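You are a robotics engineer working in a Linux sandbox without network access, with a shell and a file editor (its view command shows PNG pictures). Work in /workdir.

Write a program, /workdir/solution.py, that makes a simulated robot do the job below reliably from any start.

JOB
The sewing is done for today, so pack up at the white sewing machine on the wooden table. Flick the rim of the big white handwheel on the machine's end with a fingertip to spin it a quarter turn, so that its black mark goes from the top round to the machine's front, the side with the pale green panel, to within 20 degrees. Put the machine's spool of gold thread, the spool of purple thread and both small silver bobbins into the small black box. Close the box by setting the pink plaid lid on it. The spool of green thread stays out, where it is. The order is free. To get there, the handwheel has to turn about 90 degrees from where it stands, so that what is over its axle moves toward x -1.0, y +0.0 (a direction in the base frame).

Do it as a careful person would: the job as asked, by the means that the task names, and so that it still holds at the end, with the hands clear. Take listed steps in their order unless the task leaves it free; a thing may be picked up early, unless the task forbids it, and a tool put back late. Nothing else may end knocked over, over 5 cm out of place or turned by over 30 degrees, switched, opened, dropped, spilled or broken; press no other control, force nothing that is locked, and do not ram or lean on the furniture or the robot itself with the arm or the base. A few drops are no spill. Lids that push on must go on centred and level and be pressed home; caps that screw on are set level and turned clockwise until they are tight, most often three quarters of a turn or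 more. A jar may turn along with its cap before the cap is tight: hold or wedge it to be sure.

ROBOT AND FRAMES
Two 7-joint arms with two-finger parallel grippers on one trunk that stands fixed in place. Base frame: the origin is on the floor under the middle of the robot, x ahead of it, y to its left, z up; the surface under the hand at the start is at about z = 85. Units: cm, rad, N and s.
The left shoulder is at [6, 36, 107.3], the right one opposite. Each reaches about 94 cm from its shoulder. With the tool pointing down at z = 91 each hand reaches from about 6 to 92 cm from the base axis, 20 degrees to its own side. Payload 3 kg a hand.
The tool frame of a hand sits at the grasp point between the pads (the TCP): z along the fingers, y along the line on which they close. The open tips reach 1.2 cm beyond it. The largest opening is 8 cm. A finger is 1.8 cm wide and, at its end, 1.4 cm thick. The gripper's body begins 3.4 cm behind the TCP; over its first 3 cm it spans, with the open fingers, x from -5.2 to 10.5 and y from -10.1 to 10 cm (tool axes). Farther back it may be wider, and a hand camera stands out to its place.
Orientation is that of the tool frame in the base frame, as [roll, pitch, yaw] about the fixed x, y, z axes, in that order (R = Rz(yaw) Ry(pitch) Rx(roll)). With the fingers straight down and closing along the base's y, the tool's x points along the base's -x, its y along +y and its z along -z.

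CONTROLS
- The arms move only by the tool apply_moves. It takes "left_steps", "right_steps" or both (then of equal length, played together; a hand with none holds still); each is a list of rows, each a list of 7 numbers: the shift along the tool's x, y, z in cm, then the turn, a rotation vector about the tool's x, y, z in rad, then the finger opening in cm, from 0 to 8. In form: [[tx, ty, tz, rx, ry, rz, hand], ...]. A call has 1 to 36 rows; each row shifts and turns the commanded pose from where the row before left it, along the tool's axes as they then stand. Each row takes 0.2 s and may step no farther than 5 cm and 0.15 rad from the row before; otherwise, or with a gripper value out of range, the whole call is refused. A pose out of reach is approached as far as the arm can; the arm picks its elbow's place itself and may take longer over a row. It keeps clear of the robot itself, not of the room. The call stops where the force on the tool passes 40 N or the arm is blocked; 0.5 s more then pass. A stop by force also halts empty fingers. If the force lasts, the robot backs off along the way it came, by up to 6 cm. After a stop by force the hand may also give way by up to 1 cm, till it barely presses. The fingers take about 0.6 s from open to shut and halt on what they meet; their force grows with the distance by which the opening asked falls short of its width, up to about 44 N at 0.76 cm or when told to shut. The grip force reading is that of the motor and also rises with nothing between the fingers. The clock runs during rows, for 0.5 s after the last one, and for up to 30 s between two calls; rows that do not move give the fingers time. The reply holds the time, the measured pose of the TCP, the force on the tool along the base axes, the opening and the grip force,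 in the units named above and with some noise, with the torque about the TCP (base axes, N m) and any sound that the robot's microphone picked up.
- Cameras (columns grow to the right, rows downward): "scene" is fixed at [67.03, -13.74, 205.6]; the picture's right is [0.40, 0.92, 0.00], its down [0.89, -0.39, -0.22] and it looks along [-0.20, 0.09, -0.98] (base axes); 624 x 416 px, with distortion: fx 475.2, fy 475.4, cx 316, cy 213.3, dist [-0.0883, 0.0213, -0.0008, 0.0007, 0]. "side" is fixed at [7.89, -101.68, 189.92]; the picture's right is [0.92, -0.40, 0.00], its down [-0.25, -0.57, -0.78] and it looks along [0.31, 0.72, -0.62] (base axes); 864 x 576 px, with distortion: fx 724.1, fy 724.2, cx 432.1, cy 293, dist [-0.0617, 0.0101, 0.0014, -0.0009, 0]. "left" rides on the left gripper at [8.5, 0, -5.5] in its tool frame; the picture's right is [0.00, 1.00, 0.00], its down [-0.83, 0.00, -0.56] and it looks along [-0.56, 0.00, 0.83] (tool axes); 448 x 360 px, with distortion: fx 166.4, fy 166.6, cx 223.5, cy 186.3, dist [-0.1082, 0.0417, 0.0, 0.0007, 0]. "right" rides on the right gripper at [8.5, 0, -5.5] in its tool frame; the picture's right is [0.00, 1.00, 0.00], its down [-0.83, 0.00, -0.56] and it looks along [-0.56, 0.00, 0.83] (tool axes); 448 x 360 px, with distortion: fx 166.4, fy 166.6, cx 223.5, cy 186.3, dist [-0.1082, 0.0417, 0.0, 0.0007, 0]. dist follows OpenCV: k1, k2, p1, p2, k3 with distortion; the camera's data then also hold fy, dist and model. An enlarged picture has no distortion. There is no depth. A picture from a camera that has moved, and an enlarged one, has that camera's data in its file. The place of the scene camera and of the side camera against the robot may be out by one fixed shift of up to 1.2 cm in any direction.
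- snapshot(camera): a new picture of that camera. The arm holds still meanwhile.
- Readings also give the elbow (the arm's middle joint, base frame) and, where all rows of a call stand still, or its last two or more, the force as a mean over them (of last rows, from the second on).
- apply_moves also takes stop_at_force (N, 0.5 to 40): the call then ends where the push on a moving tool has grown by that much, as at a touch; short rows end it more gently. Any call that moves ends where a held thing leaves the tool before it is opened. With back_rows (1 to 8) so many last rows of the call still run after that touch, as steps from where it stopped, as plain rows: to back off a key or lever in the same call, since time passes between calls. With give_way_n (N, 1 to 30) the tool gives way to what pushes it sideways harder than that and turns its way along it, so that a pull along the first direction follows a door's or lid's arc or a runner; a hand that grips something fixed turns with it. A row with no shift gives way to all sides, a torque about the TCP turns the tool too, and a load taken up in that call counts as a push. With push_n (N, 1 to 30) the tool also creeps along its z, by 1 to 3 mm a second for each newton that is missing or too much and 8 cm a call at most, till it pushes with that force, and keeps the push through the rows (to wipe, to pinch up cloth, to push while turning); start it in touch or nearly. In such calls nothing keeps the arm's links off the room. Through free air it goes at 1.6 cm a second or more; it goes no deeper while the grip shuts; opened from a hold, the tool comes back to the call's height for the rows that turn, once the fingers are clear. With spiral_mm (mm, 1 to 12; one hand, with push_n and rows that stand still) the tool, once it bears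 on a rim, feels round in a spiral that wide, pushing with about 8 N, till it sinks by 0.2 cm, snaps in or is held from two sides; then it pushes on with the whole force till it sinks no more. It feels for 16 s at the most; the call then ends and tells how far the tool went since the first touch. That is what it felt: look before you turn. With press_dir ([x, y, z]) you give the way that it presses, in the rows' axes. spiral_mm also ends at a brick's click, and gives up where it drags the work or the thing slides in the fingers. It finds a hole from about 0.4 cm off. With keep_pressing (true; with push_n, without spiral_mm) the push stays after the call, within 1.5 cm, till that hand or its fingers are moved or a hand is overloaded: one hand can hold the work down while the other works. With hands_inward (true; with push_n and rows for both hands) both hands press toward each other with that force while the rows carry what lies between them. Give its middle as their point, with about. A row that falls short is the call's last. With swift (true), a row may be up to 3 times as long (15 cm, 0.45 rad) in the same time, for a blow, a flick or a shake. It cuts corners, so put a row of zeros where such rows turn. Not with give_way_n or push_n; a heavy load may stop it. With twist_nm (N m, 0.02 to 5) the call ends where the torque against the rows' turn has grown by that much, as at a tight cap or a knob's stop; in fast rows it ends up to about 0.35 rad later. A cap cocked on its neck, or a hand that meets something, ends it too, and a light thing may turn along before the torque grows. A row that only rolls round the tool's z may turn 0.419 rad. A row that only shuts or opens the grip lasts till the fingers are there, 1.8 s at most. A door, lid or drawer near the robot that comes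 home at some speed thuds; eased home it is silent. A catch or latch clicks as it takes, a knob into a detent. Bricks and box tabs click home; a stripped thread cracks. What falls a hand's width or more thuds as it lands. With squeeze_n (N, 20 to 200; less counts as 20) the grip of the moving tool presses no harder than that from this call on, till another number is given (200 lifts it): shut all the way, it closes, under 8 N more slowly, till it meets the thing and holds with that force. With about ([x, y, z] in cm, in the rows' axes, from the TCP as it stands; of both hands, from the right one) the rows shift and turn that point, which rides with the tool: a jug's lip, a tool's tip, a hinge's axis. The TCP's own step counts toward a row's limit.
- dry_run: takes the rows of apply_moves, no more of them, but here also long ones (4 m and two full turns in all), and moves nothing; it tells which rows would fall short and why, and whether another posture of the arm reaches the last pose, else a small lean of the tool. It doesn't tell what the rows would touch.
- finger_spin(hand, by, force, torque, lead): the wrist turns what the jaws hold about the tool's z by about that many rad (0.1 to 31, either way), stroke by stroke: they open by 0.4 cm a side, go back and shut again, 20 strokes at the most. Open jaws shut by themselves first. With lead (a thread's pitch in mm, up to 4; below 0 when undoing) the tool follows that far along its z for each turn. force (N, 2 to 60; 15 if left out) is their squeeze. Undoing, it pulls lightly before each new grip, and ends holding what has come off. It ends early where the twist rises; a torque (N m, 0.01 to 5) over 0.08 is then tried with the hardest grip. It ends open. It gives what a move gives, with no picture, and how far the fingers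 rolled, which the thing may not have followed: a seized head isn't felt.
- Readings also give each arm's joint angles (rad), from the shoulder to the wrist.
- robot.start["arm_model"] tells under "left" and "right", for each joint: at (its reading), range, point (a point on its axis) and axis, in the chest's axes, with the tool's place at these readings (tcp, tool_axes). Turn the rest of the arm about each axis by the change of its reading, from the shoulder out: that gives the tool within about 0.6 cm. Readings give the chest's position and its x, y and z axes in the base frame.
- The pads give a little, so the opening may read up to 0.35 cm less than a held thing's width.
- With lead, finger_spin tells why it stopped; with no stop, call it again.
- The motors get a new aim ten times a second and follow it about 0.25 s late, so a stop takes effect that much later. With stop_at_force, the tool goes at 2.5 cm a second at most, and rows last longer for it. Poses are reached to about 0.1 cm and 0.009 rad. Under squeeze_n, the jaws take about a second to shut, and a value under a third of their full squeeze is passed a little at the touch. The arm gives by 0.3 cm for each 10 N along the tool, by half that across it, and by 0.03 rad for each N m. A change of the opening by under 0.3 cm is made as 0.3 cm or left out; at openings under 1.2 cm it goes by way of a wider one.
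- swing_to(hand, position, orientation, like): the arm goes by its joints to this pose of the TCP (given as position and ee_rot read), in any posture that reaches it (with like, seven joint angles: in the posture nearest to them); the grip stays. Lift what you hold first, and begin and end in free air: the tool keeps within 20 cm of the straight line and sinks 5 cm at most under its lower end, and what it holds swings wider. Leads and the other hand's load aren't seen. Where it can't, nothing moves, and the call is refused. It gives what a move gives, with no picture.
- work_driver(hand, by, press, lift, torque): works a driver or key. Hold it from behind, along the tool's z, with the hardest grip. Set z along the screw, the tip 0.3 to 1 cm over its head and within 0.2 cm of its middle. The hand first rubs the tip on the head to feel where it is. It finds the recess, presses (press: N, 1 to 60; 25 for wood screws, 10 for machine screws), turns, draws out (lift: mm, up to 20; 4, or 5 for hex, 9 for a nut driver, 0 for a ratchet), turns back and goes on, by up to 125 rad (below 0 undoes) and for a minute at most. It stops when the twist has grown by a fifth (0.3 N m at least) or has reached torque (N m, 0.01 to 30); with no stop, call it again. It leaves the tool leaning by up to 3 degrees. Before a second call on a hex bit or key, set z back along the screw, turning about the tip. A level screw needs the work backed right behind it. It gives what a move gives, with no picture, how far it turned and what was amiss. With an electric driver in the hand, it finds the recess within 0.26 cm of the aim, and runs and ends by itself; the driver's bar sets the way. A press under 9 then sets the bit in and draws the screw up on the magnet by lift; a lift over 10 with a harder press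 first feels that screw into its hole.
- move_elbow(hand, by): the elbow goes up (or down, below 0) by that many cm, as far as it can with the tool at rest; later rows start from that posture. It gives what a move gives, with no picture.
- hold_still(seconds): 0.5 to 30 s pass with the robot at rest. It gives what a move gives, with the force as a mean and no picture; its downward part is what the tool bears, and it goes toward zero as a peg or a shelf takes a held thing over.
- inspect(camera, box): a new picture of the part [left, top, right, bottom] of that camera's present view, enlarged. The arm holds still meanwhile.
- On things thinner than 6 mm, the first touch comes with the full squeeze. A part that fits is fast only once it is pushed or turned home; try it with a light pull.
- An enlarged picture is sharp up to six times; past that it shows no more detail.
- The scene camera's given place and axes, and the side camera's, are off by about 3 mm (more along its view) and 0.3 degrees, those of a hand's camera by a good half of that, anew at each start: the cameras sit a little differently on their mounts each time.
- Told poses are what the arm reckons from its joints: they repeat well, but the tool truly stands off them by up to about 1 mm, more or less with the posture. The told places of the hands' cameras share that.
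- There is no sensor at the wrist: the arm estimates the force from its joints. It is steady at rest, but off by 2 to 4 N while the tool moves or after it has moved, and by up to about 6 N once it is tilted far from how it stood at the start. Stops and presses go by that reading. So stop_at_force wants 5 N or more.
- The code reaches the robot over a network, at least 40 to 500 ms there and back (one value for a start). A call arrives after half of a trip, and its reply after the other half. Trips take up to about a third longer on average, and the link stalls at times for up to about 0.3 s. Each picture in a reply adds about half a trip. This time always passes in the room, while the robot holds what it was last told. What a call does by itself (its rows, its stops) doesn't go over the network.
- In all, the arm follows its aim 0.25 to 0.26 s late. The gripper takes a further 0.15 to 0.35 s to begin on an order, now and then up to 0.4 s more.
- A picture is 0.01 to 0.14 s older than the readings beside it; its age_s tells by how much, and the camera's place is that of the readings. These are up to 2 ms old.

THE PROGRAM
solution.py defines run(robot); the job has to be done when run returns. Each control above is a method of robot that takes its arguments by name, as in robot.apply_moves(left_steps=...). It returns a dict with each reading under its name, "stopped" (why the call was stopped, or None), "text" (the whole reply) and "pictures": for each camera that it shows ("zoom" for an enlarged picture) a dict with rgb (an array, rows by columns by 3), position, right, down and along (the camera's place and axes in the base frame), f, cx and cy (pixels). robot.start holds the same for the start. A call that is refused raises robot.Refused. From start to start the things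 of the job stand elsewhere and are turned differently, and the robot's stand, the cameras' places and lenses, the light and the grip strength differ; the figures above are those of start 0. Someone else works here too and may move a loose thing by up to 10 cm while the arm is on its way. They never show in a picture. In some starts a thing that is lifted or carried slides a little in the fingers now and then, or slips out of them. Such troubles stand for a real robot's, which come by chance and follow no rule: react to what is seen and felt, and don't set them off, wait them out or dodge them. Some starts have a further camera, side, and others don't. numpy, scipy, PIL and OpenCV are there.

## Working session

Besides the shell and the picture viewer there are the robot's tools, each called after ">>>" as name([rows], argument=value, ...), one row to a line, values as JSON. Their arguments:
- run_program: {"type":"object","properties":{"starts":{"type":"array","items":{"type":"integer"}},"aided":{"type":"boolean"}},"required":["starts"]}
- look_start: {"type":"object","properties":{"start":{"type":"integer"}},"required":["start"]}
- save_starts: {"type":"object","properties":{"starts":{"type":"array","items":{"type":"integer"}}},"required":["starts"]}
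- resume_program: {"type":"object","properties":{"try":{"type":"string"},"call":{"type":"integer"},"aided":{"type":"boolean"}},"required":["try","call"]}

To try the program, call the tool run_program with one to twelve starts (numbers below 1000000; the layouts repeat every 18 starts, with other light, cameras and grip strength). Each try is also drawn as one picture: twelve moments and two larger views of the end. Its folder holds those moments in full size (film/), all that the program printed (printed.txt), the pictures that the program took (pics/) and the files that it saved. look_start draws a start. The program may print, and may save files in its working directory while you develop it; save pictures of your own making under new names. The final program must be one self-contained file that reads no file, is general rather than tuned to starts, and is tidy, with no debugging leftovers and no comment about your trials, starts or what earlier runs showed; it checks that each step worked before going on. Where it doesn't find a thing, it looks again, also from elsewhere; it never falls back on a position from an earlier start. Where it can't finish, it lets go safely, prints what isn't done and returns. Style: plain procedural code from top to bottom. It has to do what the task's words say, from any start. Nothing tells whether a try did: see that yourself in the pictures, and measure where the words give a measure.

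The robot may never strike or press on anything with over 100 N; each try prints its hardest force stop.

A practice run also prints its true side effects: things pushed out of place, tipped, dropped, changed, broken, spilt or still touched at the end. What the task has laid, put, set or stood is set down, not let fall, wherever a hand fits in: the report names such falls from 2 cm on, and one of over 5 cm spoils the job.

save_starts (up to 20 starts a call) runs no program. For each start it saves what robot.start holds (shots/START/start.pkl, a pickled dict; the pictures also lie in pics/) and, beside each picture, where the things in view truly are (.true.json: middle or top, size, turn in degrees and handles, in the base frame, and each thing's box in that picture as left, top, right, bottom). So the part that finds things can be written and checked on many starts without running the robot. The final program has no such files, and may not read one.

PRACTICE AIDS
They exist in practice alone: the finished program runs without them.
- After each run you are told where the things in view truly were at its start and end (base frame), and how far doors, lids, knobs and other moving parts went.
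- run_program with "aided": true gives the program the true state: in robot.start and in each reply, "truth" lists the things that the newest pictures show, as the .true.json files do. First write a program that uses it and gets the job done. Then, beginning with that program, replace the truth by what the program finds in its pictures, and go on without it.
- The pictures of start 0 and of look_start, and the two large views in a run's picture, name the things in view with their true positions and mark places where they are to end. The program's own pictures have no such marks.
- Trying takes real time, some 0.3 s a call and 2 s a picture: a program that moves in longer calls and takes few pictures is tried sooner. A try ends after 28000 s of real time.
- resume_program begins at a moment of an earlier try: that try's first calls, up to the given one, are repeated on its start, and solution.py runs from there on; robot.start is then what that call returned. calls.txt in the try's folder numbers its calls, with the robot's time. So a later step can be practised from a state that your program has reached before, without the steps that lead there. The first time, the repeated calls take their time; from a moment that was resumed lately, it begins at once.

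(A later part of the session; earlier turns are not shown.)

```bash
cd /workdir && cat build.sh && wc -l src/* && cat src/1_motion.py
```

```text
#!/bin/bash
cd /workdir
if [ "$1" = final ]; then cat src/[1-8]_*.py | grep -v '#DEV' > solution.py; else cat src/[1-9]_*.py > solution.py; fi
python -c "import ast;ast.parse(open('solution.py').read())" && python -m pyflakes solution.py 2>/dev/null; wc -l solution.py
  379 src/1_motion.py
  136 src/2_pictures.py
  172 src/3_recognise.py
  197 src/4_looking.py
  515 src/5_job.py
   73 src/9_dev.py
 1472 total
"""Pack up at the sewing machine: flick the handwheel, box the spools and bobbins, put the lid on.

Lengths are in cm and angles in rad. A pose of a hand is [x, y, z, yaw, lean_x, lean_y]: the fingers
point down, turned by yaw (0: the camera is on the robot's side), and the fingertips then lean
along the lean vector. A thing has the place of its foot, a yaw and a lean in the same way.
Everything is found with the two hand cameras.
"""
import cv2
import numpy as np
from scipy import ndimage, optimize
from scipy.spatial.transform import Rotation

HANDS = ("left", "right")
UP = np.array([0.0, 0.0, 1.0])
FLIP = np.diag([-1.0, 1.0, -1.0])       # from upright axes to those of a tool that points down
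TABLE = 85.0
TIP = 1.2                       # the fingertips' reach beyond the TCP
HOVER = 99.0                    # TCP height for looking and for travel over the table

SIZE = {"box": np.array([8.8, 6.0, 5.2]), "lid": np.array([9.6, 6.8, 2.4]),
        "spool": np.array([2.6, 2.6, 4.2]), "bobbin": np.array([2.0, 2.0, 1.2])}
RIM = TABLE + SIZE["box"][2]
BOX_FLOOR = TABLE + 0.4
BOX_INSIDE = np.array([4.1, 2.7])
SEATED_LID = RIM + 0.6 - SIZE["lid"][2]
HANG = {"bobbin": 1.4, "spool": 4.1, "lid": 2.3}        # from the TCP down to the foot of a held thing
OPENING = {"bobbin": 3.4, "spool": 4.0, "lid": 8.0}     # of the fingers round a thing that they are to grip
LEANS = [0, 0.2, -0.2, 0.3, -0.35, 0.42, -0.55, -0.7]
SQUARE = 0.12                   # the most that the fingers may slant against a thing that goes into the box
SURVEY_POSES = [(38, 18, 138, 0, 0, 0), (50, 24, 134, 0, -0.3, 0), (34, 12, 126, 0, 0, 0)]

# The machine's front faces -x. Its parts are given from the middle of the handwheel.
WHEEL_RADIUS, WHEEL_HALF_WIDTH, WHEEL_HEIGHT = 3.5, 0.9, 24.0
SPOOL_PIN = np.array([2.5, 8.1, 5.5])
MACHINE_PARTS = [([-9.7, 1.0, -24], [7.6, 40.2, 5.5]), ([-12.0, 7.3, -4.5], [-9.7, 12.3, 1.0]),
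                 ([-11.3, 26.0, -11], [-9.7, 38.0, 3.0]), ([1.8, 12.5, 5.5], [3.2, 31.0, 9.4]),
                 ([-3.4, 4.7, 5.5], [-2.6, 5.5, 6.6]), ([-3.5, -0.9, -3.5], [3.5, 1.0, 3.5])]
TABLE_EDGE = -50.0
WALL, ELBOW_LIMIT = 55.0, 48.0      # how far to the left of the wheel the hand and the elbow may go

# A finger's half width and thickness at distances from its tip.
FINGER_FROM_TIP = [0.0, 1.0, 1.8, 2.5, 3.3, 4.6]
FINGER_THICKNESS = [1.36, 1.36, 1.42, 1.85, 2.43, 2.43]
FINGER_HALF_WIDTH = [0.92, 0.92, 0.92, 0.95, 1.03, 1.03]

STEPS = {"wheel": "the handwheel's quarter turn", "bobbin": "both bobbins into the box",
         "spool": "the gold and the purple spool into the box", "lid": "the lid onto the box"}

job = {}


# ---------------------------------------------------------------- geometry

def turn(vector):
    return Rotation.from_rotvec(np.array(vector, float)).as_matrix()


def wrap(angle, period=2 * np.pi):
    return (angle + period / 2) % period - period / 2


def heading(angle):
    return np.array([np.cos(angle), np.sin(angle)])


def make_pose(position, yaw=0.0, lean=(0.0, 0.0)):
    return np.array([*position, yaw, *lean], float)


def shifted(pose, shift):
    return pose + np.r_[shift, 0, 0, 0]


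def at_height(pose, z):
    return shifted(pose, UP * (z - pose[2]))


def lean_axes(lean):
    return turn([lean[1], -lean[0], 0])


def tool_axes(pose):
    return lean_axes(pose[4:]) @ turn(UP * pose[3]) @ FLIP


def pose_of(position, axes, near):
    """The pose with these tool axes, its yaw counted on from one near it."""
    along = axes[:, 2]
    lean = heading(np.arctan2(along[1], along[0])) * np.arctan2(np.hypot(*along[:2]), -along[2])
    level = lean_axes(lean).T @ axes
    return make_pose(position, near + wrap(np.arctan2(-level[1, 0], -level[0, 0]) - near), lean)


def make_thing(kind, place, frame, score=0.0):
    pose = pose_of(place, frame @ FLIP, 0.0)
    return {"kind": kind, "at": pose[:3], "yaw": pose[3], "lean": pose[4:], "score": score, "thread": None}


def frame_of(thing):
    return lean_axes(thing["lean"]) @ turn(UP * thing["yaw"])


def middle_of(thing):
    return thing["at"] + frame_of(thing)[:, 2] * SIZE[thing["kind"]][2] / 2


def tilt_of(frame):
    return np.arctan2(np.hypot(*frame[:2, 2]), abs(frame[2, 2]))


def half_height(kind, frame):
    """How high the middle of a thing with these axes is over its lowest point."""
    along, across, up = np.abs(frame[2]) * SIZE[kind] / 2
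    return up + (along + across if kind == "lid" else np.hypot(along, across))


def on_machine(thing):
    return thing["at"][2] > TABLE + 20


def grid(*values):
    return np.stack(np.meshgrid(*values, indexing="ij"), -1).reshape(-1, len(values))


# ---------------------------------------------------------------- moving the hands

def measured(hand):
    axes = Rotation.from_euler("xyz", job["reply"][hand + "_ee_rot"]).as_matrix()
    return pose_of(job["reply"][hand + "_position"], axes, job["aim"][hand][3])


def steps_through(hand, goals, step, step_angle=0.13):
    """The poses from where the hand is through the goals, no more than a step apart."""
    poses = [job["aim"][hand]]
    for goal in goals:
        change = goal - poses[-1]
        steps = max(np.linalg.norm(change[:3]) / step, (abs(change[3]) + np.linalg.norm(change[4:])) / step_angle)
        poses += list(np.linspace(poses[-1], goal, max(1, int(np.ceil(steps))) + 1)[1:])
    return poses


def move(hand, *goals, step=4.0, **options):
    """Take the hand in straight lines through the poses. True if it got there without a stop."""
    poses, rows = steps_through(hand, goals, step), []
    for before, after in zip(poses, poses[1:]):
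        axes = tool_axes(before)
        twist = Rotation.from_matrix(axes.T @ tool_axes(after)).as_rotvec()
        rows.append([*(axes.T @ (after - before)[:3]).tolist(), *twist.tolist(), job["opening"][hand]])
    for first in range(0, len(rows), 36):
        job["reply"] = job["robot"].apply_moves(**{hand + "_steps": rows[first:first + 36]}, **options)
        job["aim"][hand], job["settled"] = poses[min(first + 36, len(rows))], False
        miss = measured(hand) - job["aim"][hand]
        if job["reply"]["stopped"] or np.linalg.norm(miss[:3]) > 0.6 or np.linalg.norm(miss[3:]) > 0.05:
            job["aim"][hand] = measured(hand)
            if "stop_at_force" not in options: print("   MOVE FAILED", hand, job["reply"]["time"], miss[:3].round(1), goals[-1].round(1), "elbow", job["reply"][hand + "_elbow"], (job["reply"]["stopped"] or "")[28:80])  #DEV
            return False
        job["aim"][hand] = job["aim"][hand] + 0.3 * miss
    return True


def feel_toward(hand, goal, force=7.0):
    """Move slowly and stop at a touch. True if nothing was touched."""
    return move(hand, goal, step=0.5, stop_at_force=force)


def rise(hand, z=HOVER):
    return move(hand, at_height(job["aim"][hand], max(z, job["aim"][hand][2])))


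def set_fingers(hand, opening, squeeze=20):
    """Drive the fingers to an opening and return the width that they reach."""
    job["opening"][hand] = float(opening)
    rows = [[0, 0, 0, 0, 0, 0, float(opening)]]
    job["reply"] = job["robot"].apply_moves(**{hand + "_steps": rows}, squeeze_n=squeeze)
    return grip_width(hand)


def grip_width(hand):
    return job["reply"][hand + "_grip_width"]


# ---------------------------------------------------------------- reach and clearance

def arm_frames(hand, joints):
    """The TCP, the tool's axes, and a point on and the direction of each joint's axis."""
    model = job["arm_model"][hand]
    rotation, shift, points, axes = np.eye(3), job["chest"].copy(), [], []
    for point, axis, angle in zip(model["point"], model["axis"], np.subtract(joints, model["at"])):
        points.append(rotation @ point + shift)
        axes.append(rotation @ axis)
        joint = turn(axes[-1] * angle)
        rotation, shift = joint @ rotation, joint @ (shift - points[-1]) + points[-1]
    return (rotation @ model["tcp"] + shift, rotation @ np.transpose(model["tool_axes"]),
            np.array(points), np.array(axes))


def solve_arm(hand, pose, joints):
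    """Joint angles near the given ones that reach the pose, or None."""
    low, high = np.transpose(job["arm_model"][hand]["range"])
    low, high = low + [0.1, 0.1, 0.1, 0.65, 0.1, 0.1, 0.1], high - 0.1
    joints, goal_axes = np.array(joints, float), tool_axes(pose)
    for _ in range(40):
        tcp, axes, points, directions = arm_frames(hand, joints)
        error = np.r_[(pose[:3] - tcp) / 30, Rotation.from_matrix(goal_axes @ axes.T).as_rotvec()]
        if np.linalg.norm(error) < 0.004:
            return joints if low[6] + 0.05 < joints[6] < high[6] - 0.05 else None
        jacobian = np.vstack([np.cross(directions, tcp - points).T / 30, directions.T])
        weighted = np.array([1, 1, 1, 1, 1, 1, 6.0])[:, None] * jacobian.T
        change = weighted @ np.linalg.solve(jacobian @ weighted + 0.002 * np.eye(6), error)
        joints = np.clip(joints + change * min(1, 0.4 / np.abs(change).max()), low, high)
    return None


def finger_points(opening):
    """Points on the two fingers, in the tool frame."""
    return np.array([[x * half, side * (opening / 2 + out * thick), TIP - depth]
                     for depth, thick, half in zip(FINGER_FROM_TIP, FINGER_THICKNESS, FINGER_HALF_WIDTH)
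                     for x in (-1, 0, 1) for side in (-1, 1) for out in (0, 1)])


def body_points():
    """Points on the gripper's body, its two cameras and the wrist, in the tool frame."""
    return np.vstack([grid(np.linspace(-2.6, 2.6, 4), np.linspace(-10.2, 10.2, 15), [-3.4]),
                      grid([-3.3, 3.3], np.linspace(-10.3, 10.3, 11), [-6, -9.5]),
                      grid([-5.2, -4], np.linspace(-4.6, 4.6, 7), [-3.4, -6, -9]),
                      grid([7, 8.8, 10.5], [-2.2, 0, 2.2], [-4.0]), grid([11.4], [-2.2, 0, 2.2], [-6.2, -8.5]),
                      grid([-3.9, 0, 3.9], [-3.9, 0, 3.9], [-12, -16, -20])])


def distance_to_block(points, size):
    """The distance of points from a block round the origin; below 0 inside it."""
    outside = np.abs(points) - np.divide(size, 2)
    return np.linalg.norm(np.maximum(outside, 0), axis=1) + np.minimum(outside.max(axis=1), 0)


def distance_to_machine(points):
    return np.min([distance_to_block(points - job["wheel"] - np.add(low, high) / 2, np.subtract(high, low))
                   for low, high in MACHINE_PARTS], axis=0)


def distance_to_things(points, skip=None):
    distances = [distance_to_block((points - middle_of(thing)) @ frame_of(thing), SIZE[thing["kind"]])
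                 for thing in job["things"] if thing is not skip]
    return np.min([np.full(len(points), 99.0), *distances], axis=0)


def hand_clearance(pose, opening, skip=None):
    body = pose[:3] + body_points() @ tool_axes(pose).T
    points = np.vstack([body, pose[:3] + finger_points(opening) @ tool_axes(pose).T])
    return min(distance_to_machine(points).min(), distance_to_things(points, skip).min(),
               body[:, 2].min() - TABLE, job["wheel"][1] + WALL - body[:, 1].max())


def arm_clearance(hand, poses):
    """The least distance of wrist and forearm from the machine at these poses; -99 if one is out of reach."""
    joints, yaw, least = np.array(job["reply"][hand + "_joint angles"]), job["aim"][hand][3], 99.0
    for pose in poses:
        joints[6] += pose[3] - yaw
        joints, yaw = solve_arm(hand, pose, joints), pose[3]
        if joints is None:
            return -99.0
        _, axes, points, _ = arm_frames(hand, joints)
        forearm, wrist = np.linspace(points[3], points[4], 6), points[6] - np.outer([6, 12, 17], axes[:, 2])
        least = min(least, distance_to_machine(forearm).min() - 6.5, distance_to_machine(wrist).min() - 4.7)
    return least


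def path_clearance(hand, goals, opening):
    poses = steps_through(hand, goals, 5.0, 0.3)[1:]
    return min(arm_clearance(hand, poses), *[hand_clearance(pose, opening) for pose in poses])


def plan_travel(hand, goal):
    """The poses of a clear way to the goal, or None."""
    start, opening = job["aim"][hand], job["opening"][hand]
    needed = min(2.0, hand_clearance(start, opening) - 0.2, hand_clearance(goal, opening) - 0.2)
    best, best_clearance = None, min(0.5, needed)
    for height in (min(max(start[2], goal[2]), 108), 122, 129):
        lifted, above = at_height(start, max(start[2], height)), at_height(goal, max(goal[2], height))
        middle = [min(job["wheel"][0] - 29, 48), np.clip((start[1] + goal[1]) / 2, -20, 15), height]
        for way in ([], [np.r_[above[:3], start[3:]]], [np.r_[lifted[:3], goal[3:]]],
                    [np.r_[middle, start[3:]], np.r_[middle, goal[3:]]]):
            poses = [start, lifted] + way + [above, goal]
            poses = [after for before, after in zip(poses, poses[1:]) if np.abs(after - before).max() > 0.02]
            clearance = path_clearance(hand, poses or [goal], opening)
            if clearance >= needed:
                return poses or [goal]
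            if clearance > best_clearance:
                best, best_clearance = poses, clearance
    return best


def follow(hand, way):
    """Go along a way in stages, lifting the elbow whenever it swings out toward the wall. True if it got there."""
    poses = steps_through(hand, way, 3.9, 0.125)[1:]
    while poses:
        room = job["wheel"][1] + ELBOW_LIMIT - job["reply"][hand + "_elbow"][1]
        if room < 5:
            job["reply"] = job["robot"].move_elbow(hand=hand, by=8)
            print("   elbow", round(room, 1), "->", round(job["wheel"][1] + ELBOW_LIMIT - job["reply"][hand + "_elbow"][1], 1), job["reply"]["stopped"] or "")  #DEV
        count = max(4, int(room))
        if not move(hand, *poses[:count]):
            return False
        poses = poses[count:]
    return True


def park_pose(hand):
    return make_pose([38, 36 if hand == "left" else -40, 142])


def park(hand):
    """Take the hand up to its own side. If the arm sticks on the way, it swings there in its first posture."""
    goal = park_pose(hand)
    way = plan_travel(hand, goal)
    if way is not None:
        follow(hand, way)
    if np.linalg.norm(job["aim"][hand][:3] - goal[:3]) > 4:
        print("   SWING", hand, job["aim"][hand].round(1), way is None)  #DEV
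        rise(hand, 106)
        try:
            job["reply"] = job["robot"].swing_to(hand=hand, position=goal[:3].tolist(), orientation=[np.pi, 0, np.pi],
                                                 like=job["first posture"][hand])
        except job["robot"].Refused:
            return
        job["aim"][hand] = goal
        job["aim"][hand] = measured(hand)


def travel(hand, goal):
    """Go to a pose by a clear way, with the other hand out of the way. True if it got there."""
    other = HANDS[hand == "left"]
    if np.linalg.norm(job["aim"][other][:3] - park_pose(other)[:3]) > 4:
        park(other)
    parked = False
    for _ in range(4):
        way = plan_travel(hand, goal)
        if way is not None and follow(hand, way):
            return True
        print("   TRAVEL FAILED", hand, goal.round(1), way is None)  #DEV
        if way is None or "left the tool" not in (job["reply"]["stopped"] or ""):
            if parked:
                break
            park(hand)
            parked = True
    return False


def yaws_for(hand, yaw, period):
    """The yaws equal to this one by the period that lie in the wrist's range, nearest first."""
    low, high = (-4.4, 1.8) if hand == "left" else (-1.8, 4.4)
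    yaws = [yaw + count * period for count in range(-40, 41) if low < yaw + count * period < high]
    return sorted(yaws, key=lambda option: abs(option - job["aim"][hand][3]))


def choose_way(hand, options, opening, skip=None, wanted=1.2):
    """Of several runs of poses, the first with the wanted clearance, or else the clearest that is safe."""
    best, best_clearance = None, 0.15
    for poses in options:
        clearance = min(hand_clearance(pose, opening, skip) for pose in poses)
        if clearance > best_clearance:
            clearance = min(clearance, arm_clearance(hand, poses))
        if clearance >= wanted:
            return poses
        if clearance > best_clearance:
            best, best_clearance = poses, clearance + 0.1
    return best


def strain(hand, place):
    """Over 1 where a place is too near the hand's shoulder, too far from it or too far on the other side."""
    shoulder = job["chest"] + job["arm_model"][hand]["point"][0]
    crossing = max(-place[1] * np.sign(shoulder[1]), 0)
    return max(abs(np.linalg.norm((place - shoulder)[:2]) - 54) / 20, (crossing / 19) ** 2)


def hands_for(*places):
    """The hands, with the one first that reaches these places most easily."""
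    return sorted(HANDS, key=lambda hand: max(strain(hand, place) for place in places))
```

```bash
cd /workdir && cat src/2_pictures.py src/3_recognise.py
```

```text
# ---------------------------------------------------------------- pictures

def lens_of(hand):
    """The hand's camera: its place and axes in the tool frame, and the gains that make the gripper's body grey."""
    picture, pose = job["reply"]["pictures"][hand], measured(hand)
    axes, grey = tool_axes(pose), np.median(picture["rgb"][-25:-3, 150:-150], axis=(0, 1))
    return {"f": picture["f"], "centre": np.array([picture["cx"], picture["cy"]]), "dist": picture["dist"],
            "size": np.array(picture["rgb"].shape[1::-1]), "mount": (picture["position"] - pose[:3]) @ axes,
            "axes": np.array([picture["right"], picture["down"], picture["along"]]) @ axes,
            "gains": grey.min() / grey}


def look(hand, point, half):
    """An enlarged picture from the hand's camera of what lies within about half of the point."""
    if not job["settled"]:
        job["reply"], job["settled"] = job["robot"].hold_still(seconds=0.5), True
    lens, pose = job["lens"][hand], measured(hand)
    x, y, depth = lens["axes"] @ (tool_axes(pose).T @ (point - pose[:3]) - lens["mount"])
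    depth = max(depth, 3.0)
    spread = min((x * x + y * y) / depth ** 2, 2.0)
    middle = lens["centre"] + lens["f"] * np.array([x, y]) / depth * np.polyval([*lens["dist"][1::-1], 1], spread)
    reach = lens["size"] * np.clip(lens["f"] * half / depth / lens["size"][1], 1 / 12, 0.495)
    middle = np.clip(middle, reach, lens["size"] - reach)
    box = [int(edge) for edge in (*(middle - reach), *(middle + reach))]
    reply = job["robot"].inspect(camera=hand, box=box)
    log_picture(hand, point, reply)  #DEV
    return prepared(reply["pictures"]["zoom"], pose[:3] + tool_axes(pose) @ lens["mount"], depth, lens["gains"])


def prepared(picture, position, depth, gains):
    """A picture made ready for fitting. Edges within the lid's plaid pattern get a low weight."""
    rgb, scale = np.float32(picture["rgb"] * gains / 255), picture["f"] / depth
    hue, saturation, value = np.moveaxis(cv2.cvtColor(rgb, cv2.COLOR_RGB2HSV), -1, 0)
    pink = ndimage.binary_opening((np.abs(hue - 343) < 17) & (saturation > 0.35) & (value > 0.15))
    near_pink = ndimage.distance_transform_edt(~pink) < 1.2 * scale if pink.any() else pink
    plaid = ndimage.distance_transform_edt(near_pink) > 1.4 * scale + 1
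    return {"rgb": rgb, "lab": cv2.cvtColor(rgb, cv2.COLOR_RGB2Lab) * np.float32([1, 1.5, 1.5]),
            "pink": np.float32(pink), "weight": 1 - 0.6 * plaid, "edges": {},
            "position": position, "f": picture["f"], "centre": [picture["cx"], picture["cy"]],
            "axes": np.array([picture["right"], picture["down"], picture["along"]])}


def project(picture, points):
    seen = (points - picture["position"]) @ picture["axes"].T
    return picture["centre"] + picture["f"] * seen[..., :2] / np.maximum(seen[..., 2:], 0.1)


def in_view(picture, points, border=4):
    pixels = project(picture, points)
    return ((pixels > border) & (pixels < np.subtract(picture["rgb"].shape[1::-1], border))).all(axis=-1)


def sample(image, pixels, mode="constant"):
    flat = pixels.reshape(-1, 2)
    return ndimage.map_coordinates(image, flat.T[::-1], order=1, mode=mode).reshape(pixels.shape[:-1])


def colours_at(picture, points):
    pixels = project(picture, points)
    return np.stack([sample(picture["rgb"][..., channel], pixels, "nearest") for channel in range(3)], -1)


def edge_map(picture, blur):
    """The colour edge at each pixel as a complex number: its strength from 0 to 1 and twice its direction."""
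    blur = max(1.0, round(blur * 2) / 2)
    if blur not in picture["edges"]:
        image = cv2.GaussianBlur(picture["lab"], (0, 0), blur)
        squares = ((2.5 * blur * (np.gradient(image, axis=1) + 1j * np.gradient(image, axis=0))) ** 2).sum(axis=2)
        contrast = np.sqrt(np.abs(squares)) + 1e-3
        picture["edges"][blur] = picture["weight"] * squares / contrast / (contrast + 12)
    return picture["edges"][blur]


# ---------------------------------------------------------------- fitting outlines

def border(half, count):
    """Points round a circle of this radius or a rectangle of these half sides, and the outward normals."""
    if np.isscalar(half):
        normals = np.c_[heading(np.arange(count) * 2 * np.pi / count).T, np.zeros(count)]
        return normals * half, normals
    normals = np.repeat([[1.0, 0, 0], [0, 1, 0], [-1, 0, 0], [0, -1, 0]], count // 4, axis=0)
    along = np.tile(np.linspace(-0.88, 0.88, count // 4), 4)[:, None]
    return (normals + along * np.cross(UP, normals)) * [*half, 0], normals


def prism(half, near, far=None, weight=1.0):
    """The outline of a cylinder or block: at one height on the camera's side and at another, if any, beyond.

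    An outline has rows of a point, the direction of the edge, the outward normal,
    and the weights on the near and on the far side with the rise between the two.
    """
    points, normals = border(half, 64)
    extras = np.tile([weight / 64, weight / 64 * (far is not None), (far or near) - near], (64, 1))
    return np.stack([points + near * UP, np.cross(UP, normals), normals, extras], axis=1)


def line(start, end, weight):
    return np.array([[point, np.subtract(end, start), UP, [weight / 8, weight / 8, 0]]
                     for point in np.linspace(start, end, 8)])


def outline_scores(picture, outline, places, frames, blur):
    """How well the picture's edges follow an outline at each of several places and frames of axes."""
    edges = edge_map(picture, blur * picture["f"] / np.linalg.norm(places - picture["position"], axis=1).mean())
    points, tangents, normals, extras = np.swapaxes(outline, 0, 1)
    beyond = (((picture["position"] - places)[:, None] @ frames - points) * normals).sum(axis=-1) < 0
    points = points + (beyond * extras[:, 2])[..., None] * UP
    pixels, ahead = [project(picture, places[:, None] + local @ np.swapaxes(frames, 1, 2))
                     for local in (points, points + 0.01 * tangents)]
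    agreement = -(sample(edges, pixels) * np.exp(-2j * np.angle((ahead - pixels) @ [1, 1j]))).real
    return (agreement * np.where(beyond, extras[:, 1], extras[:, 0])).sum(axis=1)


def best_pose(picture, outline, places, frames, blur):
    scores = np.array([outline_scores(picture, outline, places, frame[None], blur) for frame in frames])
    which, where = np.unravel_index(scores.argmax(), scores.shape)
    return places[where], frames[which]


def fit_outline(picture, outline, place, frame, free, blurs=(0.08, 0.04)):
    """Shift and turn an outline along the free ones of its six axes till it fits. Gives place, frame and score."""
    units = np.diag([1, 1, 1, 0.2, 0.2, 0.2])[list(free)]
    change = np.zeros(len(free))

    def moved(change):
        return place + frame @ (change @ units)[:3], frame @ turn((change @ units)[3:])

    for blur in blurs:
        simplex = change + blur * np.eye(len(free) + 1, len(free), -1)
        best = optimize.minimize(
            lambda change: -outline_scores(picture, outline, *[part[None] for part in moved(change)], blur)[0],
            change, method="Nelder-Mead", options={"initial_simplex": simplex, "xatol": blur / 8, "fatol": 1})
        change = best.x
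    return *moved(change), -best.fun


# ---------------------------------------------------------------- recognising things

FINGER_EDGES = [([0.82, 4.96, -0.33], [0.82, 4.96, 0.92]), ([0.82, 4.25, 1.05], [0.82, 5.3, 1.05]),
                ([0.6, 4.92, -0.48], [-0.8, 4.92, -0.48])]
OUTLINES = {
    "box": prism((4.37, 2.98), 0, 5.15),
    "lid": prism((4.75, 3.35), 0, 2.35),
    "spool": np.vstack([prism(1.3, 4.0, 4.2, 0.7), prism(0.33, 4.2, 4.2, 0.2), prism(1.13, 0.25, None, 0.3)]),
    "bobbin": np.vstack([prism(0.975, 1.15, 1.2), prism(0.975, 0, None, 0.3)]),
    "wheel": prism(3.55, -0.7, 0.8),
    "open fingers": np.vstack([line(*np.multiply(edge, [1, side, 1]), 1 / 6)
                               for side in (-1, 1) for edge in FINGER_EDGES])}
FALLEN_OUTLINES = {     # round the thing's middle; the spool's is for a camera on the side of its x and z axes
    "lid": prism((4.75, 3.35), -1.2, 1.15),
    "spool": np.vstack([prism(1.3, 2.1, 2.1, 0.4), prism(1.3, 1.8, None, 0.25), prism(1.15, -1.8, None, 0.25),
                        prism(1.3, -2.1, None, 0.3), *[line([0, y, -1.5], [0, y, 1.5], 0.15) for y in (-1.15, 1.15)]]),
    "bobbin": np.vstack([prism(0.975, 0.55, 0.6), prism(0.975, -0.6, None, 0.3)])}
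COLOURS = {             # the kind of thing, its lowest and highest hue, its least saturation and its area as seen
    "gold": ("spool", 24, 52, 0.55, 10), "purple": ("spool", 245, 300, 0.3, 10), "pink": ("lid", 326, 360, 0.35, 60)}
LEAST_SCORE = {"box": 0.33, "lid": 0.33, "spool": 0.22, "bobbin": 0.25}


def hsv_at(picture, points):
    """Hue in degrees, saturation and value at these points."""
    colours = colours_at(picture, points)
    return np.moveaxis(cv2.cvtColor(colours.reshape(-1, 1, 3), cv2.COLOR_RGB2HSV).reshape(colours.shape), -1, 0)


def ring_at(places, radius, height, count=8):
    return np.asarray(places)[..., None, :] + border(radius, count)[0] + UP * height


def is_pink(picture, points):
    return sample(picture["pink"], project(picture, points)) > 0.5


def has_colours_of(picture, kind, places):
    """Which of these places show the colours that the top of a standing thing of this kind would have there."""
    radius, top = SIZE[kind][1] / 2, SIZE[kind][2]
    inner = ring_at(places, 0.65 * radius, top, 8 if radius < 2 else 24)
    if kind == "lid":
        return is_pink(picture, inner).mean(axis=-1) > 0.25
    _, saturation, value = hsv_at(picture, inner)
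    if kind == "box":
        black = value < 0.17 * np.percentile(picture["rgb"][::4, ::4, 0], 85)
        return (black.mean(axis=-1) > 0.2) & (is_pink(picture, inner).mean(axis=-1) < 0.1)
    _, outer_saturation, outer_value = hsv_at(picture, ring_at(places, radius + 0.5, top))
    middle, plain = hsv_at(picture, places + UP * top)[2], np.median(value, axis=-1)
    if kind == "spool":
        return (np.median(saturation, axis=-1) < 0.3) & (plain > 0.2) & (np.ptp(value, axis=-1) < 0.6 * plain)
    apart = (outer_saturation - saturation > 0.03) | (value > 1.5 * outer_value)
    return (apart.mean(axis=-1) > 0.6) & (np.ptp(value, axis=-1) < 0.5 * plain) & (middle > 0.75 * plain)


def thread_colour(picture, place, frame):
    """The colour of the thread on a spool, or None if the end that faces the camera hides it."""
    eye = (picture["position"] - place) @ frame
    seen_below = 4.0 - 0.2 * max(eye[2] - 4.0, 0) / max(np.linalg.norm(eye[:2]) - 1.3, 0.01)
    if seen_below < 1.5 or seen_below * np.linalg.norm(eye[:2]) * picture["f"] / (eye @ eye) < 6:
        return None
    angles, heights = grid(np.linspace(-0.7, 0.7, 5), np.linspace(0.3, 0.7, 3) * seen_below).T
    spots = np.c_[1.15 * heading(np.arctan2(eye[1], eye[0]) + angles).T, heights]
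    red, green, blue = np.median(colours_at(picture, place + spots @ frame.T), axis=0)
    if green > 1.05 * red:
        return "green"
    if blue > 1.03 * green:
        return "purple"
    return "gold" if red > 1.55 * blue else None


def sighting(picture, kind, place, frame, score):
    thread = thread_colour(picture, place, frame) if kind == "spool" else None
    return dict(make_thing(kind, place, frame, score), thread=thread)


def clearest(things):
    """The things by their scores, without those that overlap a clearer one."""
    kept = []
    for thing in sorted(things, key=lambda thing: -thing["score"] - 0.2 * bool(thing["thread"])):
        if all(np.linalg.norm(middle_of(thing) - middle_of(other)) > 0.75 * SIZE[thing["kind"]][1] for other in kept):
            kept.append(thing)
    return kept


def sightings(picture, kind, around, radius):
    """The things of a kind that stand level with a place and within a radius of it, the clearest first."""
    size, outline = SIZE[kind], OUTLINES[kind]
    step, yaws, free = (0.2, [0.0], (0, 1)) if size[0] < 4 else (0.4, np.arange(30) * np.pi / 30, (0, 1, 5))
    places = around + grid(*[np.arange(-radius, radius + 0.01, step)] * 2, [0])
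    places = places[in_view(picture, places + UP * size[2], 12)]
    places = places[has_colours_of(picture, kind, places)] if len(places) else places
    if not len(places):
        return []
    frames = [turn(UP * yaw) for yaw in yaws]
    scores = np.array([4 * outline_scores(picture, outline[::4], places, frame[None], 0.6 * step) for frame in frames])
    found = []
    for _ in range(5):
        which, where = np.unravel_index(scores.argmax(), scores.shape)
        if scores[which, where] < 0.7 * LEAST_SCORE[kind]:
            break
        scores[:, np.linalg.norm(places - places[where], axis=1) < 0.9] = 0
        place, frame, _ = fit_outline(picture, outline, places[where], frames[which], free, [step / 2])
        nearby = place + grid(*[np.linspace(-2.5, 2.5, 21) * step] * 2, [0])
        place, frame = best_pose(picture, outline, nearby, [frame], 0.06)
        place, frame, score = fit_outline(picture, outline, place, frame, free, [0.04])
        if score > LEAST_SCORE[kind] and has_colours_of(picture, kind, place):
            found.append(sighting(picture, kind, place, frame, score))
    return clearest(found)


def patches(picture, colour, around, radius):
    """The middles of the patches of a colour that lie level with a place and within a radius of it."""
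    _, low, high, least, area = COLOURS[colour]
    steps = np.arange(-radius, radius, 0.3)
    places = around + grid(steps, steps, [0]).reshape(len(steps), -1, 3)
    hue, saturation, value = hsv_at(picture, places)
    mask = (hue > low) & (hue < high) & (saturation > least) & (value > 0.06) & in_view(picture, places)
    mask = ndimage.binary_closing(np.pad(ndimage.binary_opening(mask), 4), iterations=4)[4:-4, 4:-4]
    labels, count = ndimage.label(mask)
    blobs = [places[labels == label] for label in range(1, count + 1)]
    misfits = [abs(np.log(len(blob) * 0.3 ** 2 / area)) for blob in blobs]
    return [blobs[index].mean(axis=0) for index in np.argsort(misfits) if misfits[index] < 1.4]


def facing(axis, view):
    """Axes with z along the axis and x as nearly along the view as can be."""
    side = np.cross(axis, view) + 1e-9
    side /= np.linalg.norm(side)
    return np.c_[np.cross(side, axis), side, axis]


def attitudes(kind, view):
    """The axes that a fallen thing may have, and those of its shifts and turns that its outline shows."""
    leans = grid(*[np.arange(-6, 7) * 0.25] * 2)
    if kind == "lid":
        return [lean_axes(lean) @ turn(UP * yaw) for lean in leans[np.hypot(*leans.T) < 0.8]
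                for yaw in np.arange(30) * np.pi / 30], range(6)
    if kind == "spool":
        return [facing(facing(view, [1, 0, 0]) @ lean_axes(lean)[:, 2], view)
                for lean in leans[np.hypot(*leans.T) < 1.6]], range(5)
    return [np.eye(3)], range(3)


def fallen_sighting(picture, kind, middle):
    """The best fit for a thing seen near this point that may be tipped or lie on something low."""
    outline, step = FALLEN_OUTLINES[kind], 0.4 if kind == "lid" else 0.2
    view = (picture["position"] - middle) / np.linalg.norm(picture["position"] - middle)
    frames, free = attitudes(kind, view)
    across = grid(*[np.arange(-5, 6) * step] * 2, [0]) @ facing(view, [1, 0, 0]).T

    def raised(place, frame, height):
        """The place on the same line of sight at which the thing's lowest point is so high over the table."""
        ray = picture["position"] - place
        return place + ray * (TABLE + height + half_height(kind, frame) - place[2]) / ray[2]

    place, frame = best_pose(picture, outline[::3], middle + across, frames, 0.7 * step)
    for blur in (0.6 * step, 0.06):
        places = np.vstack([raised(place, frame, height) + across[::2] * blur / step / 2
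                            for height in np.arange(0, 14) * step])
        frames = [frame @ turn([0, pitch, 0]) for pitch in np.arange(-4, 5) * 0.06 * (kind != "bobbin")]
        place, frame = best_pose(picture, outline[::2], places, frames, blur)
        place, frame, score = fit_outline(picture, outline, place, frame, free, (blur, 0.7 * blur))
    frame = frame if frame[2, 2] > 0 else frame @ FLIP
    if tilt_of(frame) < (0.06 if kind == "lid" else 0.2):
        frame = turn(UP * make_thing(kind, place, frame)["yaw"])
    elif tilt_of(frame) > 1.3:
        frame = facing(frame[:, 2] * [1, 1, 0] / np.hypot(*frame[:2, 2]), view)
    if place[2] < raised(place, frame, 1.0)[2]:
        place = raised(place, frame, 0)
    return sighting(picture, kind, place - frame[:, 2] * SIZE[kind][2] / 2, frame, score)
```

```bash
cd /workdir && cat src/4_looking.py
```

```text
# ---------------------------------------------------------------- looking for things

def things_of(kind):
    return [thing for thing in job["things"] if thing["kind"] == kind]


def forget(thing):
    job["things"] = [other for other in job["things"] if other is not thing]


def calibrate(hand):
    """Find how far the hand's camera sits from its told place, by looking at the open fingers. True if seen."""
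    picture, outline = look(hand, measured(hand)[:3], 6), OUTLINES["open fingers"]
    pose = measured(hand)
    places = pose[:3] + grid(*[np.arange(-0.75, 0.76, 0.15)] * 3)
    place, axes = best_pose(picture, outline, places, [tool_axes(pose)], 0.1)
    place, axes, score = fit_outline(picture, outline, place, axes, range(3))
    if score > 0.4:
        job["lens"][hand]["mount"] += (pose[:3] - place) @ axes
    print("   calib", hand, job["lens"][hand]["mount"].round(2), round(score, 2))  #DEV
    return score > 0.4


def gold_on_pin(hand):
    """The spool of gold thread as seen on top of the machine from where the hand is, or None."""
    around = np.array([80, 12, TABLE + WHEEL_HEIGHT + SPOOL_PIN[2] + 2])
    for middle in patches(look(hand, around, 34), "gold", around, 32)[:4]:
        for spool in sightings(look(hand, middle, 6), "spool", middle - 2 * UP, 3):
            if spool["thread"] == "gold":
                return spool
    return None


def find_gold_on_pin():
    """Look for the gold spool on the machine from one high place after another."""
    for hand, place in (("left", [42, 14, 138]), ("right", [42, -8, 138]), ("left", [48, 28, 140])):
        other = HANDS[hand == "left"]
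        move(other, at_height(job["aim"][other], max(job["aim"][other][2], 135)), park_pose(other))
        spool = move(hand, make_pose(place, 0, [0.45, 0])) and gold_on_pin(hand)
        if spool:
            return spool
    return None


def search(hands=HANDS):
    """Look over the table from high up, from other places each time, and list the things that stand on it."""
    pose, tiles, known = np.array(SURVEY_POSES[job["searches"] % len(SURVEY_POSES)], float), [], job["things"]
    job["searches"] += 1
    for hand in hands:
        if travel(hand, pose * [1, 1 if hand == "left" else -1, 1, 1, 1, 1]):
            for tile in grid([-39, -19], [-42, -14, 8, 32]):
                if len(hands) == 1 or (tile[1] > 0) == (hand == "left"):
                    middle = np.r_[job["wheel"][:2] + tile, TABLE]
                    tiles.append((look(hand, middle, 16), middle))
    job["things"] = [thing for thing in known if on_machine(thing)]
    for kind, most, least_score in (("box", 1, 0.35), ("lid", 1, 0.35), ("spool", 3, 0.42), ("bobbin", 2, 0.35)):
        seen = clearest(thing for picture, middle in tiles for thing in sightings(picture, kind, middle, 23)
                        if thing["score"] > least_score and stands_free(thing))
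        job["things"] += seen[:most] or [thing for thing in known if thing["kind"] == kind == "box"]
    for spool in things_of("spool"):
        for before in known:
            if np.linalg.norm(before["at"] - spool["at"]) < 1:
                spool["thread"] = spool["thread"] or before["thread"]
    for picture, middle in tiles:
        note_fallen(picture, middle)
    log_search()  #DEV


def note_fallen(picture, around):
    """List the spools and the lid that show only by their colours, as standing until a closer look."""
    for colour, (kind, *_) in COLOURS.items():
        for middle in patches(picture, colour, around + 1.3 * UP, 23):
            listed = any(colour == thing["thread"] or kind == thing["kind"] == "lid" for thing in job["things"])
            thing = make_thing(kind, middle - 1.3 * UP, np.eye(3))
            if not listed and middle[0] > job["wheel"][0] + TABLE_EDGE and (kind == "lid" or stands_free(thing)):
                job["things"].append(dict(thing, thread=colour if kind == "spool" else None))


def stands_free(thing, skip=None):
    """False for what is seen in the machine, in the box or on a thing that is known already."""
    place = thing["at"][None] + 0.6 * frame_of(thing)[:, 2]
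    return distance_to_things(place, skip)[0] > 0.5 and (on_machine(thing) or distance_to_machine(place)[0] > 0.5)


def close_sightings(picture, thing):
    """What a close look shows of a thing: standing where it was, or else in whatever way it has fallen."""
    kind, middle = thing["kind"], middle_of(thing)
    seen = sightings(picture, kind, thing["at"] if on_machine(thing) else np.r_[middle[:2], TABLE], 2)
    if kind == "box" or on_machine(thing) or (seen and seen[0]["score"] > 0.5):
        return seen
    middles = [middle] if kind == "bobbin" else [
        patch for colour in COLOURS if COLOURS[colour][0] == kind for patch in patches(picture, colour, middle, SIZE[kind][0])]
    fallen = [fallen_sighting(picture, kind, patch) for patch in middles[:1]]
    least = max(0.42, seen[0]["score"] + 0.05 if seen else 0)
    return [other for other in fallen if other["score"] > least] + seen


def look_again(hand, thing):
    """Look closely at a thing, or round about if it has moved, and note where it is. True if it is seen."""
    kind, aim = thing["kind"], middle_of(thing) + 0.2 * SIZE[thing["kind"]][2] * UP
    picture = look(hand, aim, SIZE[kind][0] / 2 + 2.5)
    found = [seen for seen in close_sightings(picture, thing) if seen["score"] > 0.37 or on_machine(thing)]
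    if found and kind == "box":
        note_contents(picture, dict(found[0], yaw=thing["yaw"] + wrap(found[0]["yaw"] - thing["yaw"], np.pi)))
    if not found and not on_machine(thing):
        found = [seen for seen in sightings(look(hand, aim, 14), kind, np.r_[aim[:2], TABLE], 13)
                 if seen["score"] > 0.42 and stands_free(seen, thing) and thing["thread"] in (None, seen["thread"])]
    if not found:
        print("   GONE", kind, thing["at"].round(1), job["reply"]["time"])  #DEV
        forget(thing)
        return False
    log_seen(thing, found[0])  #DEV
    thing.update(found[0], yaw=thing["yaw"] + wrap(found[0]["yaw"] - thing["yaw"], np.pi),
                 thread=found[0]["thread"] or thing["thread"])
    return True


def note_contents(picture, box):
    """List what stands in the box. Bobbins that a spool now hides are kept from the look before."""
    floor, items = box["at"] + UP * (BOX_FLOOR - TABLE), []
    for kind in ("spool", "bobbin"):
        for item in sightings(picture, kind, floor, 3.8):
            place = (item["at"] - floor) @ turn(UP * box["yaw"])
            if (np.abs(place[:2]) < BOX_INSIDE - 0.6).all() and all(
                    np.linalg.norm(place - other["at"]) > 1.6 for other in items):
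                items.append({"kind": kind, "at": place})
    spools = [item for item in items if item["kind"] == "spool"]
    if spools and len(items) - len(spools) < packed("bobbin"):
        side = np.sign(np.cos(box["yaw"] - job["contents yaw"]))
        items = spools + [dict(item, at=item["at"] * side) for item in job["contents"] if item["kind"] == "bobbin"]
    job["contents"], job["contents yaw"] = items, box["yaw"]


def packed(kind):
    """How many bobbins or spools the box held at the last look."""
    return sum(item["kind"] == kind for item in job["contents"])


def in_hand(hand, kind):
    """The foot and the axes of a thing between the fingers, in the tool frame, or None if it is not seen there."""
    pose, (beyond, half) = measured(hand), (0, 7) if kind == "lid" else (1.5, 3.5)
    picture = look(hand, pose[:3] + tool_axes(pose)[:, 2] * beyond, half)
    pose, outline, free, lowest = measured(hand), OUTLINES[kind], (0, 1, 2, 4), -1.6
    if kind == "lid":
        length, width = np.array([4.75, 3.35]) * min(grip_width(hand) / SIZE["lid"][1], 1)
        outline = np.vstack([prism((length, width), 0, 2.35), line([-length, -3, 2.35], [-length, 3, 2.35], 0.15)])
        free, lowest = (0, 1, 2, 4, 5), -0.9
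    level = tool_axes(pose) @ FLIP
    shifts = grid(np.arange(-1.6, 1.61, 0.1), [-0.1, 0, 0.1], np.arange(lowest, 0.61, 0.1) - HANG[kind])
    frames = [level @ turn([0, pitch, 0]) for pitch in np.arange(-0.24, 0.25, 0.08)]
    place, frame = best_pose(picture, outline[::2], pose[:3] + shifts @ level.T, frames, 0.08)
    place, frame, score = fit_outline(picture, outline, place, frame, free, (0.08, 0.04, 0.04))
    log_held(hand, kind, place, frame, score)  #DEV
    if score < (0.38 if kind == "lid" else 0.3):
        return None
    return {"at": (place - pose[:3]) @ tool_axes(pose), "axes": tool_axes(pose).T @ frame}


def box_in_place(hand, box, within=0.3):
    """True if the box's wall on the camera's side is still where it was seen."""
    picture, hand_yaw = look(hand, box["at"] + 3 * UP, 6.5), job["aim"][hand][3]
    yaw = hand_yaw + wrap(box["yaw"] - hand_yaw, np.pi / 2)
    near, side = (4.35, 2.97) if abs(wrap(yaw - box["yaw"], np.pi)) < 0.5 else (2.97, 4.35)
    wall = np.vstack([line([-near, 0.4 - side, 0], [-near, side - 0.4, 0], 0.4)]
                     + [line([-near, end, 0.3], [-near, end, 2.6], 0.3) for end in (-side, side)])
    places = box["at"] + grid(*[np.arange(-within, within + 0.01, 0.1)] * 2, [0])
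    log_wall(box, outline_scores(picture, wall, places, turn(UP * yaw)[None], 0.08).max())  #DEV
    return outline_scores(picture, wall, places, turn(UP * yaw)[None], 0.08).max() > 0.28


def lid_is_on(hand, box):
    """True if the lid is seen to sit level and right down on the box."""
    picture, outline = look(hand, box["at"] + 4 * UP, 7.5), OUTLINES["lid"]
    places = box["at"] + grid(*[np.arange(-1.2, 1.21, 0.15)] * 2, SEATED_LID - TABLE + np.arange(0, 2.1, 0.5))
    place, frame = best_pose(picture, outline, places, [frame_of(box)], 0.1)
    place, frame, score = fit_outline(picture, outline, place, frame, range(6), (0.15, 0.08, 0.04))
    print("   lid on: z %.2f tilt %.3f score %.2f" % (place[2] - SEATED_LID, np.arccos(frame[2, 2]), score), (place - box["at"])[:2].round(1))  #DEV
    return score > 0.42 and abs(place[2] - SEATED_LID) < 0.35 and frame[2, 2] > np.cos(0.07)


def see_wheel():
    """Note where the handwheel is. Gives its mark's angle from the top toward the front, or None."""
    picture, outline = look("right", job["wheel"], 6), OUTLINES["wheel"]
    shifts = grid(np.arange(-1.8, 1.81, 0.15), np.arange(-0.9, 0.91, 0.3), np.arange(-0.6, 0.61, 0.15))
    place, frame = best_pose(picture, outline, job["wheel"] + shifts, [turn([np.pi / 2, 0, 0])], 0.1)
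    place, _, score = fit_outline(picture, outline, place, frame, range(3))
    angles = np.radians(np.arange(360))
    spokes = np.c_[-np.sin(angles), np.zeros(360), np.cos(angles)] * np.array([2.3, 2.6, 2.9])[:, None, None]
    value = hsv_at(picture, place + spokes - [0, WHEEL_HALF_WIDTH, 0])[2].mean(axis=0)
    mark = np.exp(1j * angles[value < 0.6 * np.median(value)])
    log_wheel(place, score, mark)  #DEV
    if score < 0.25 or not 2 < len(mark) < 20:
        return None
    job["wheel"] = place
    return np.angle(mark.sum())
```

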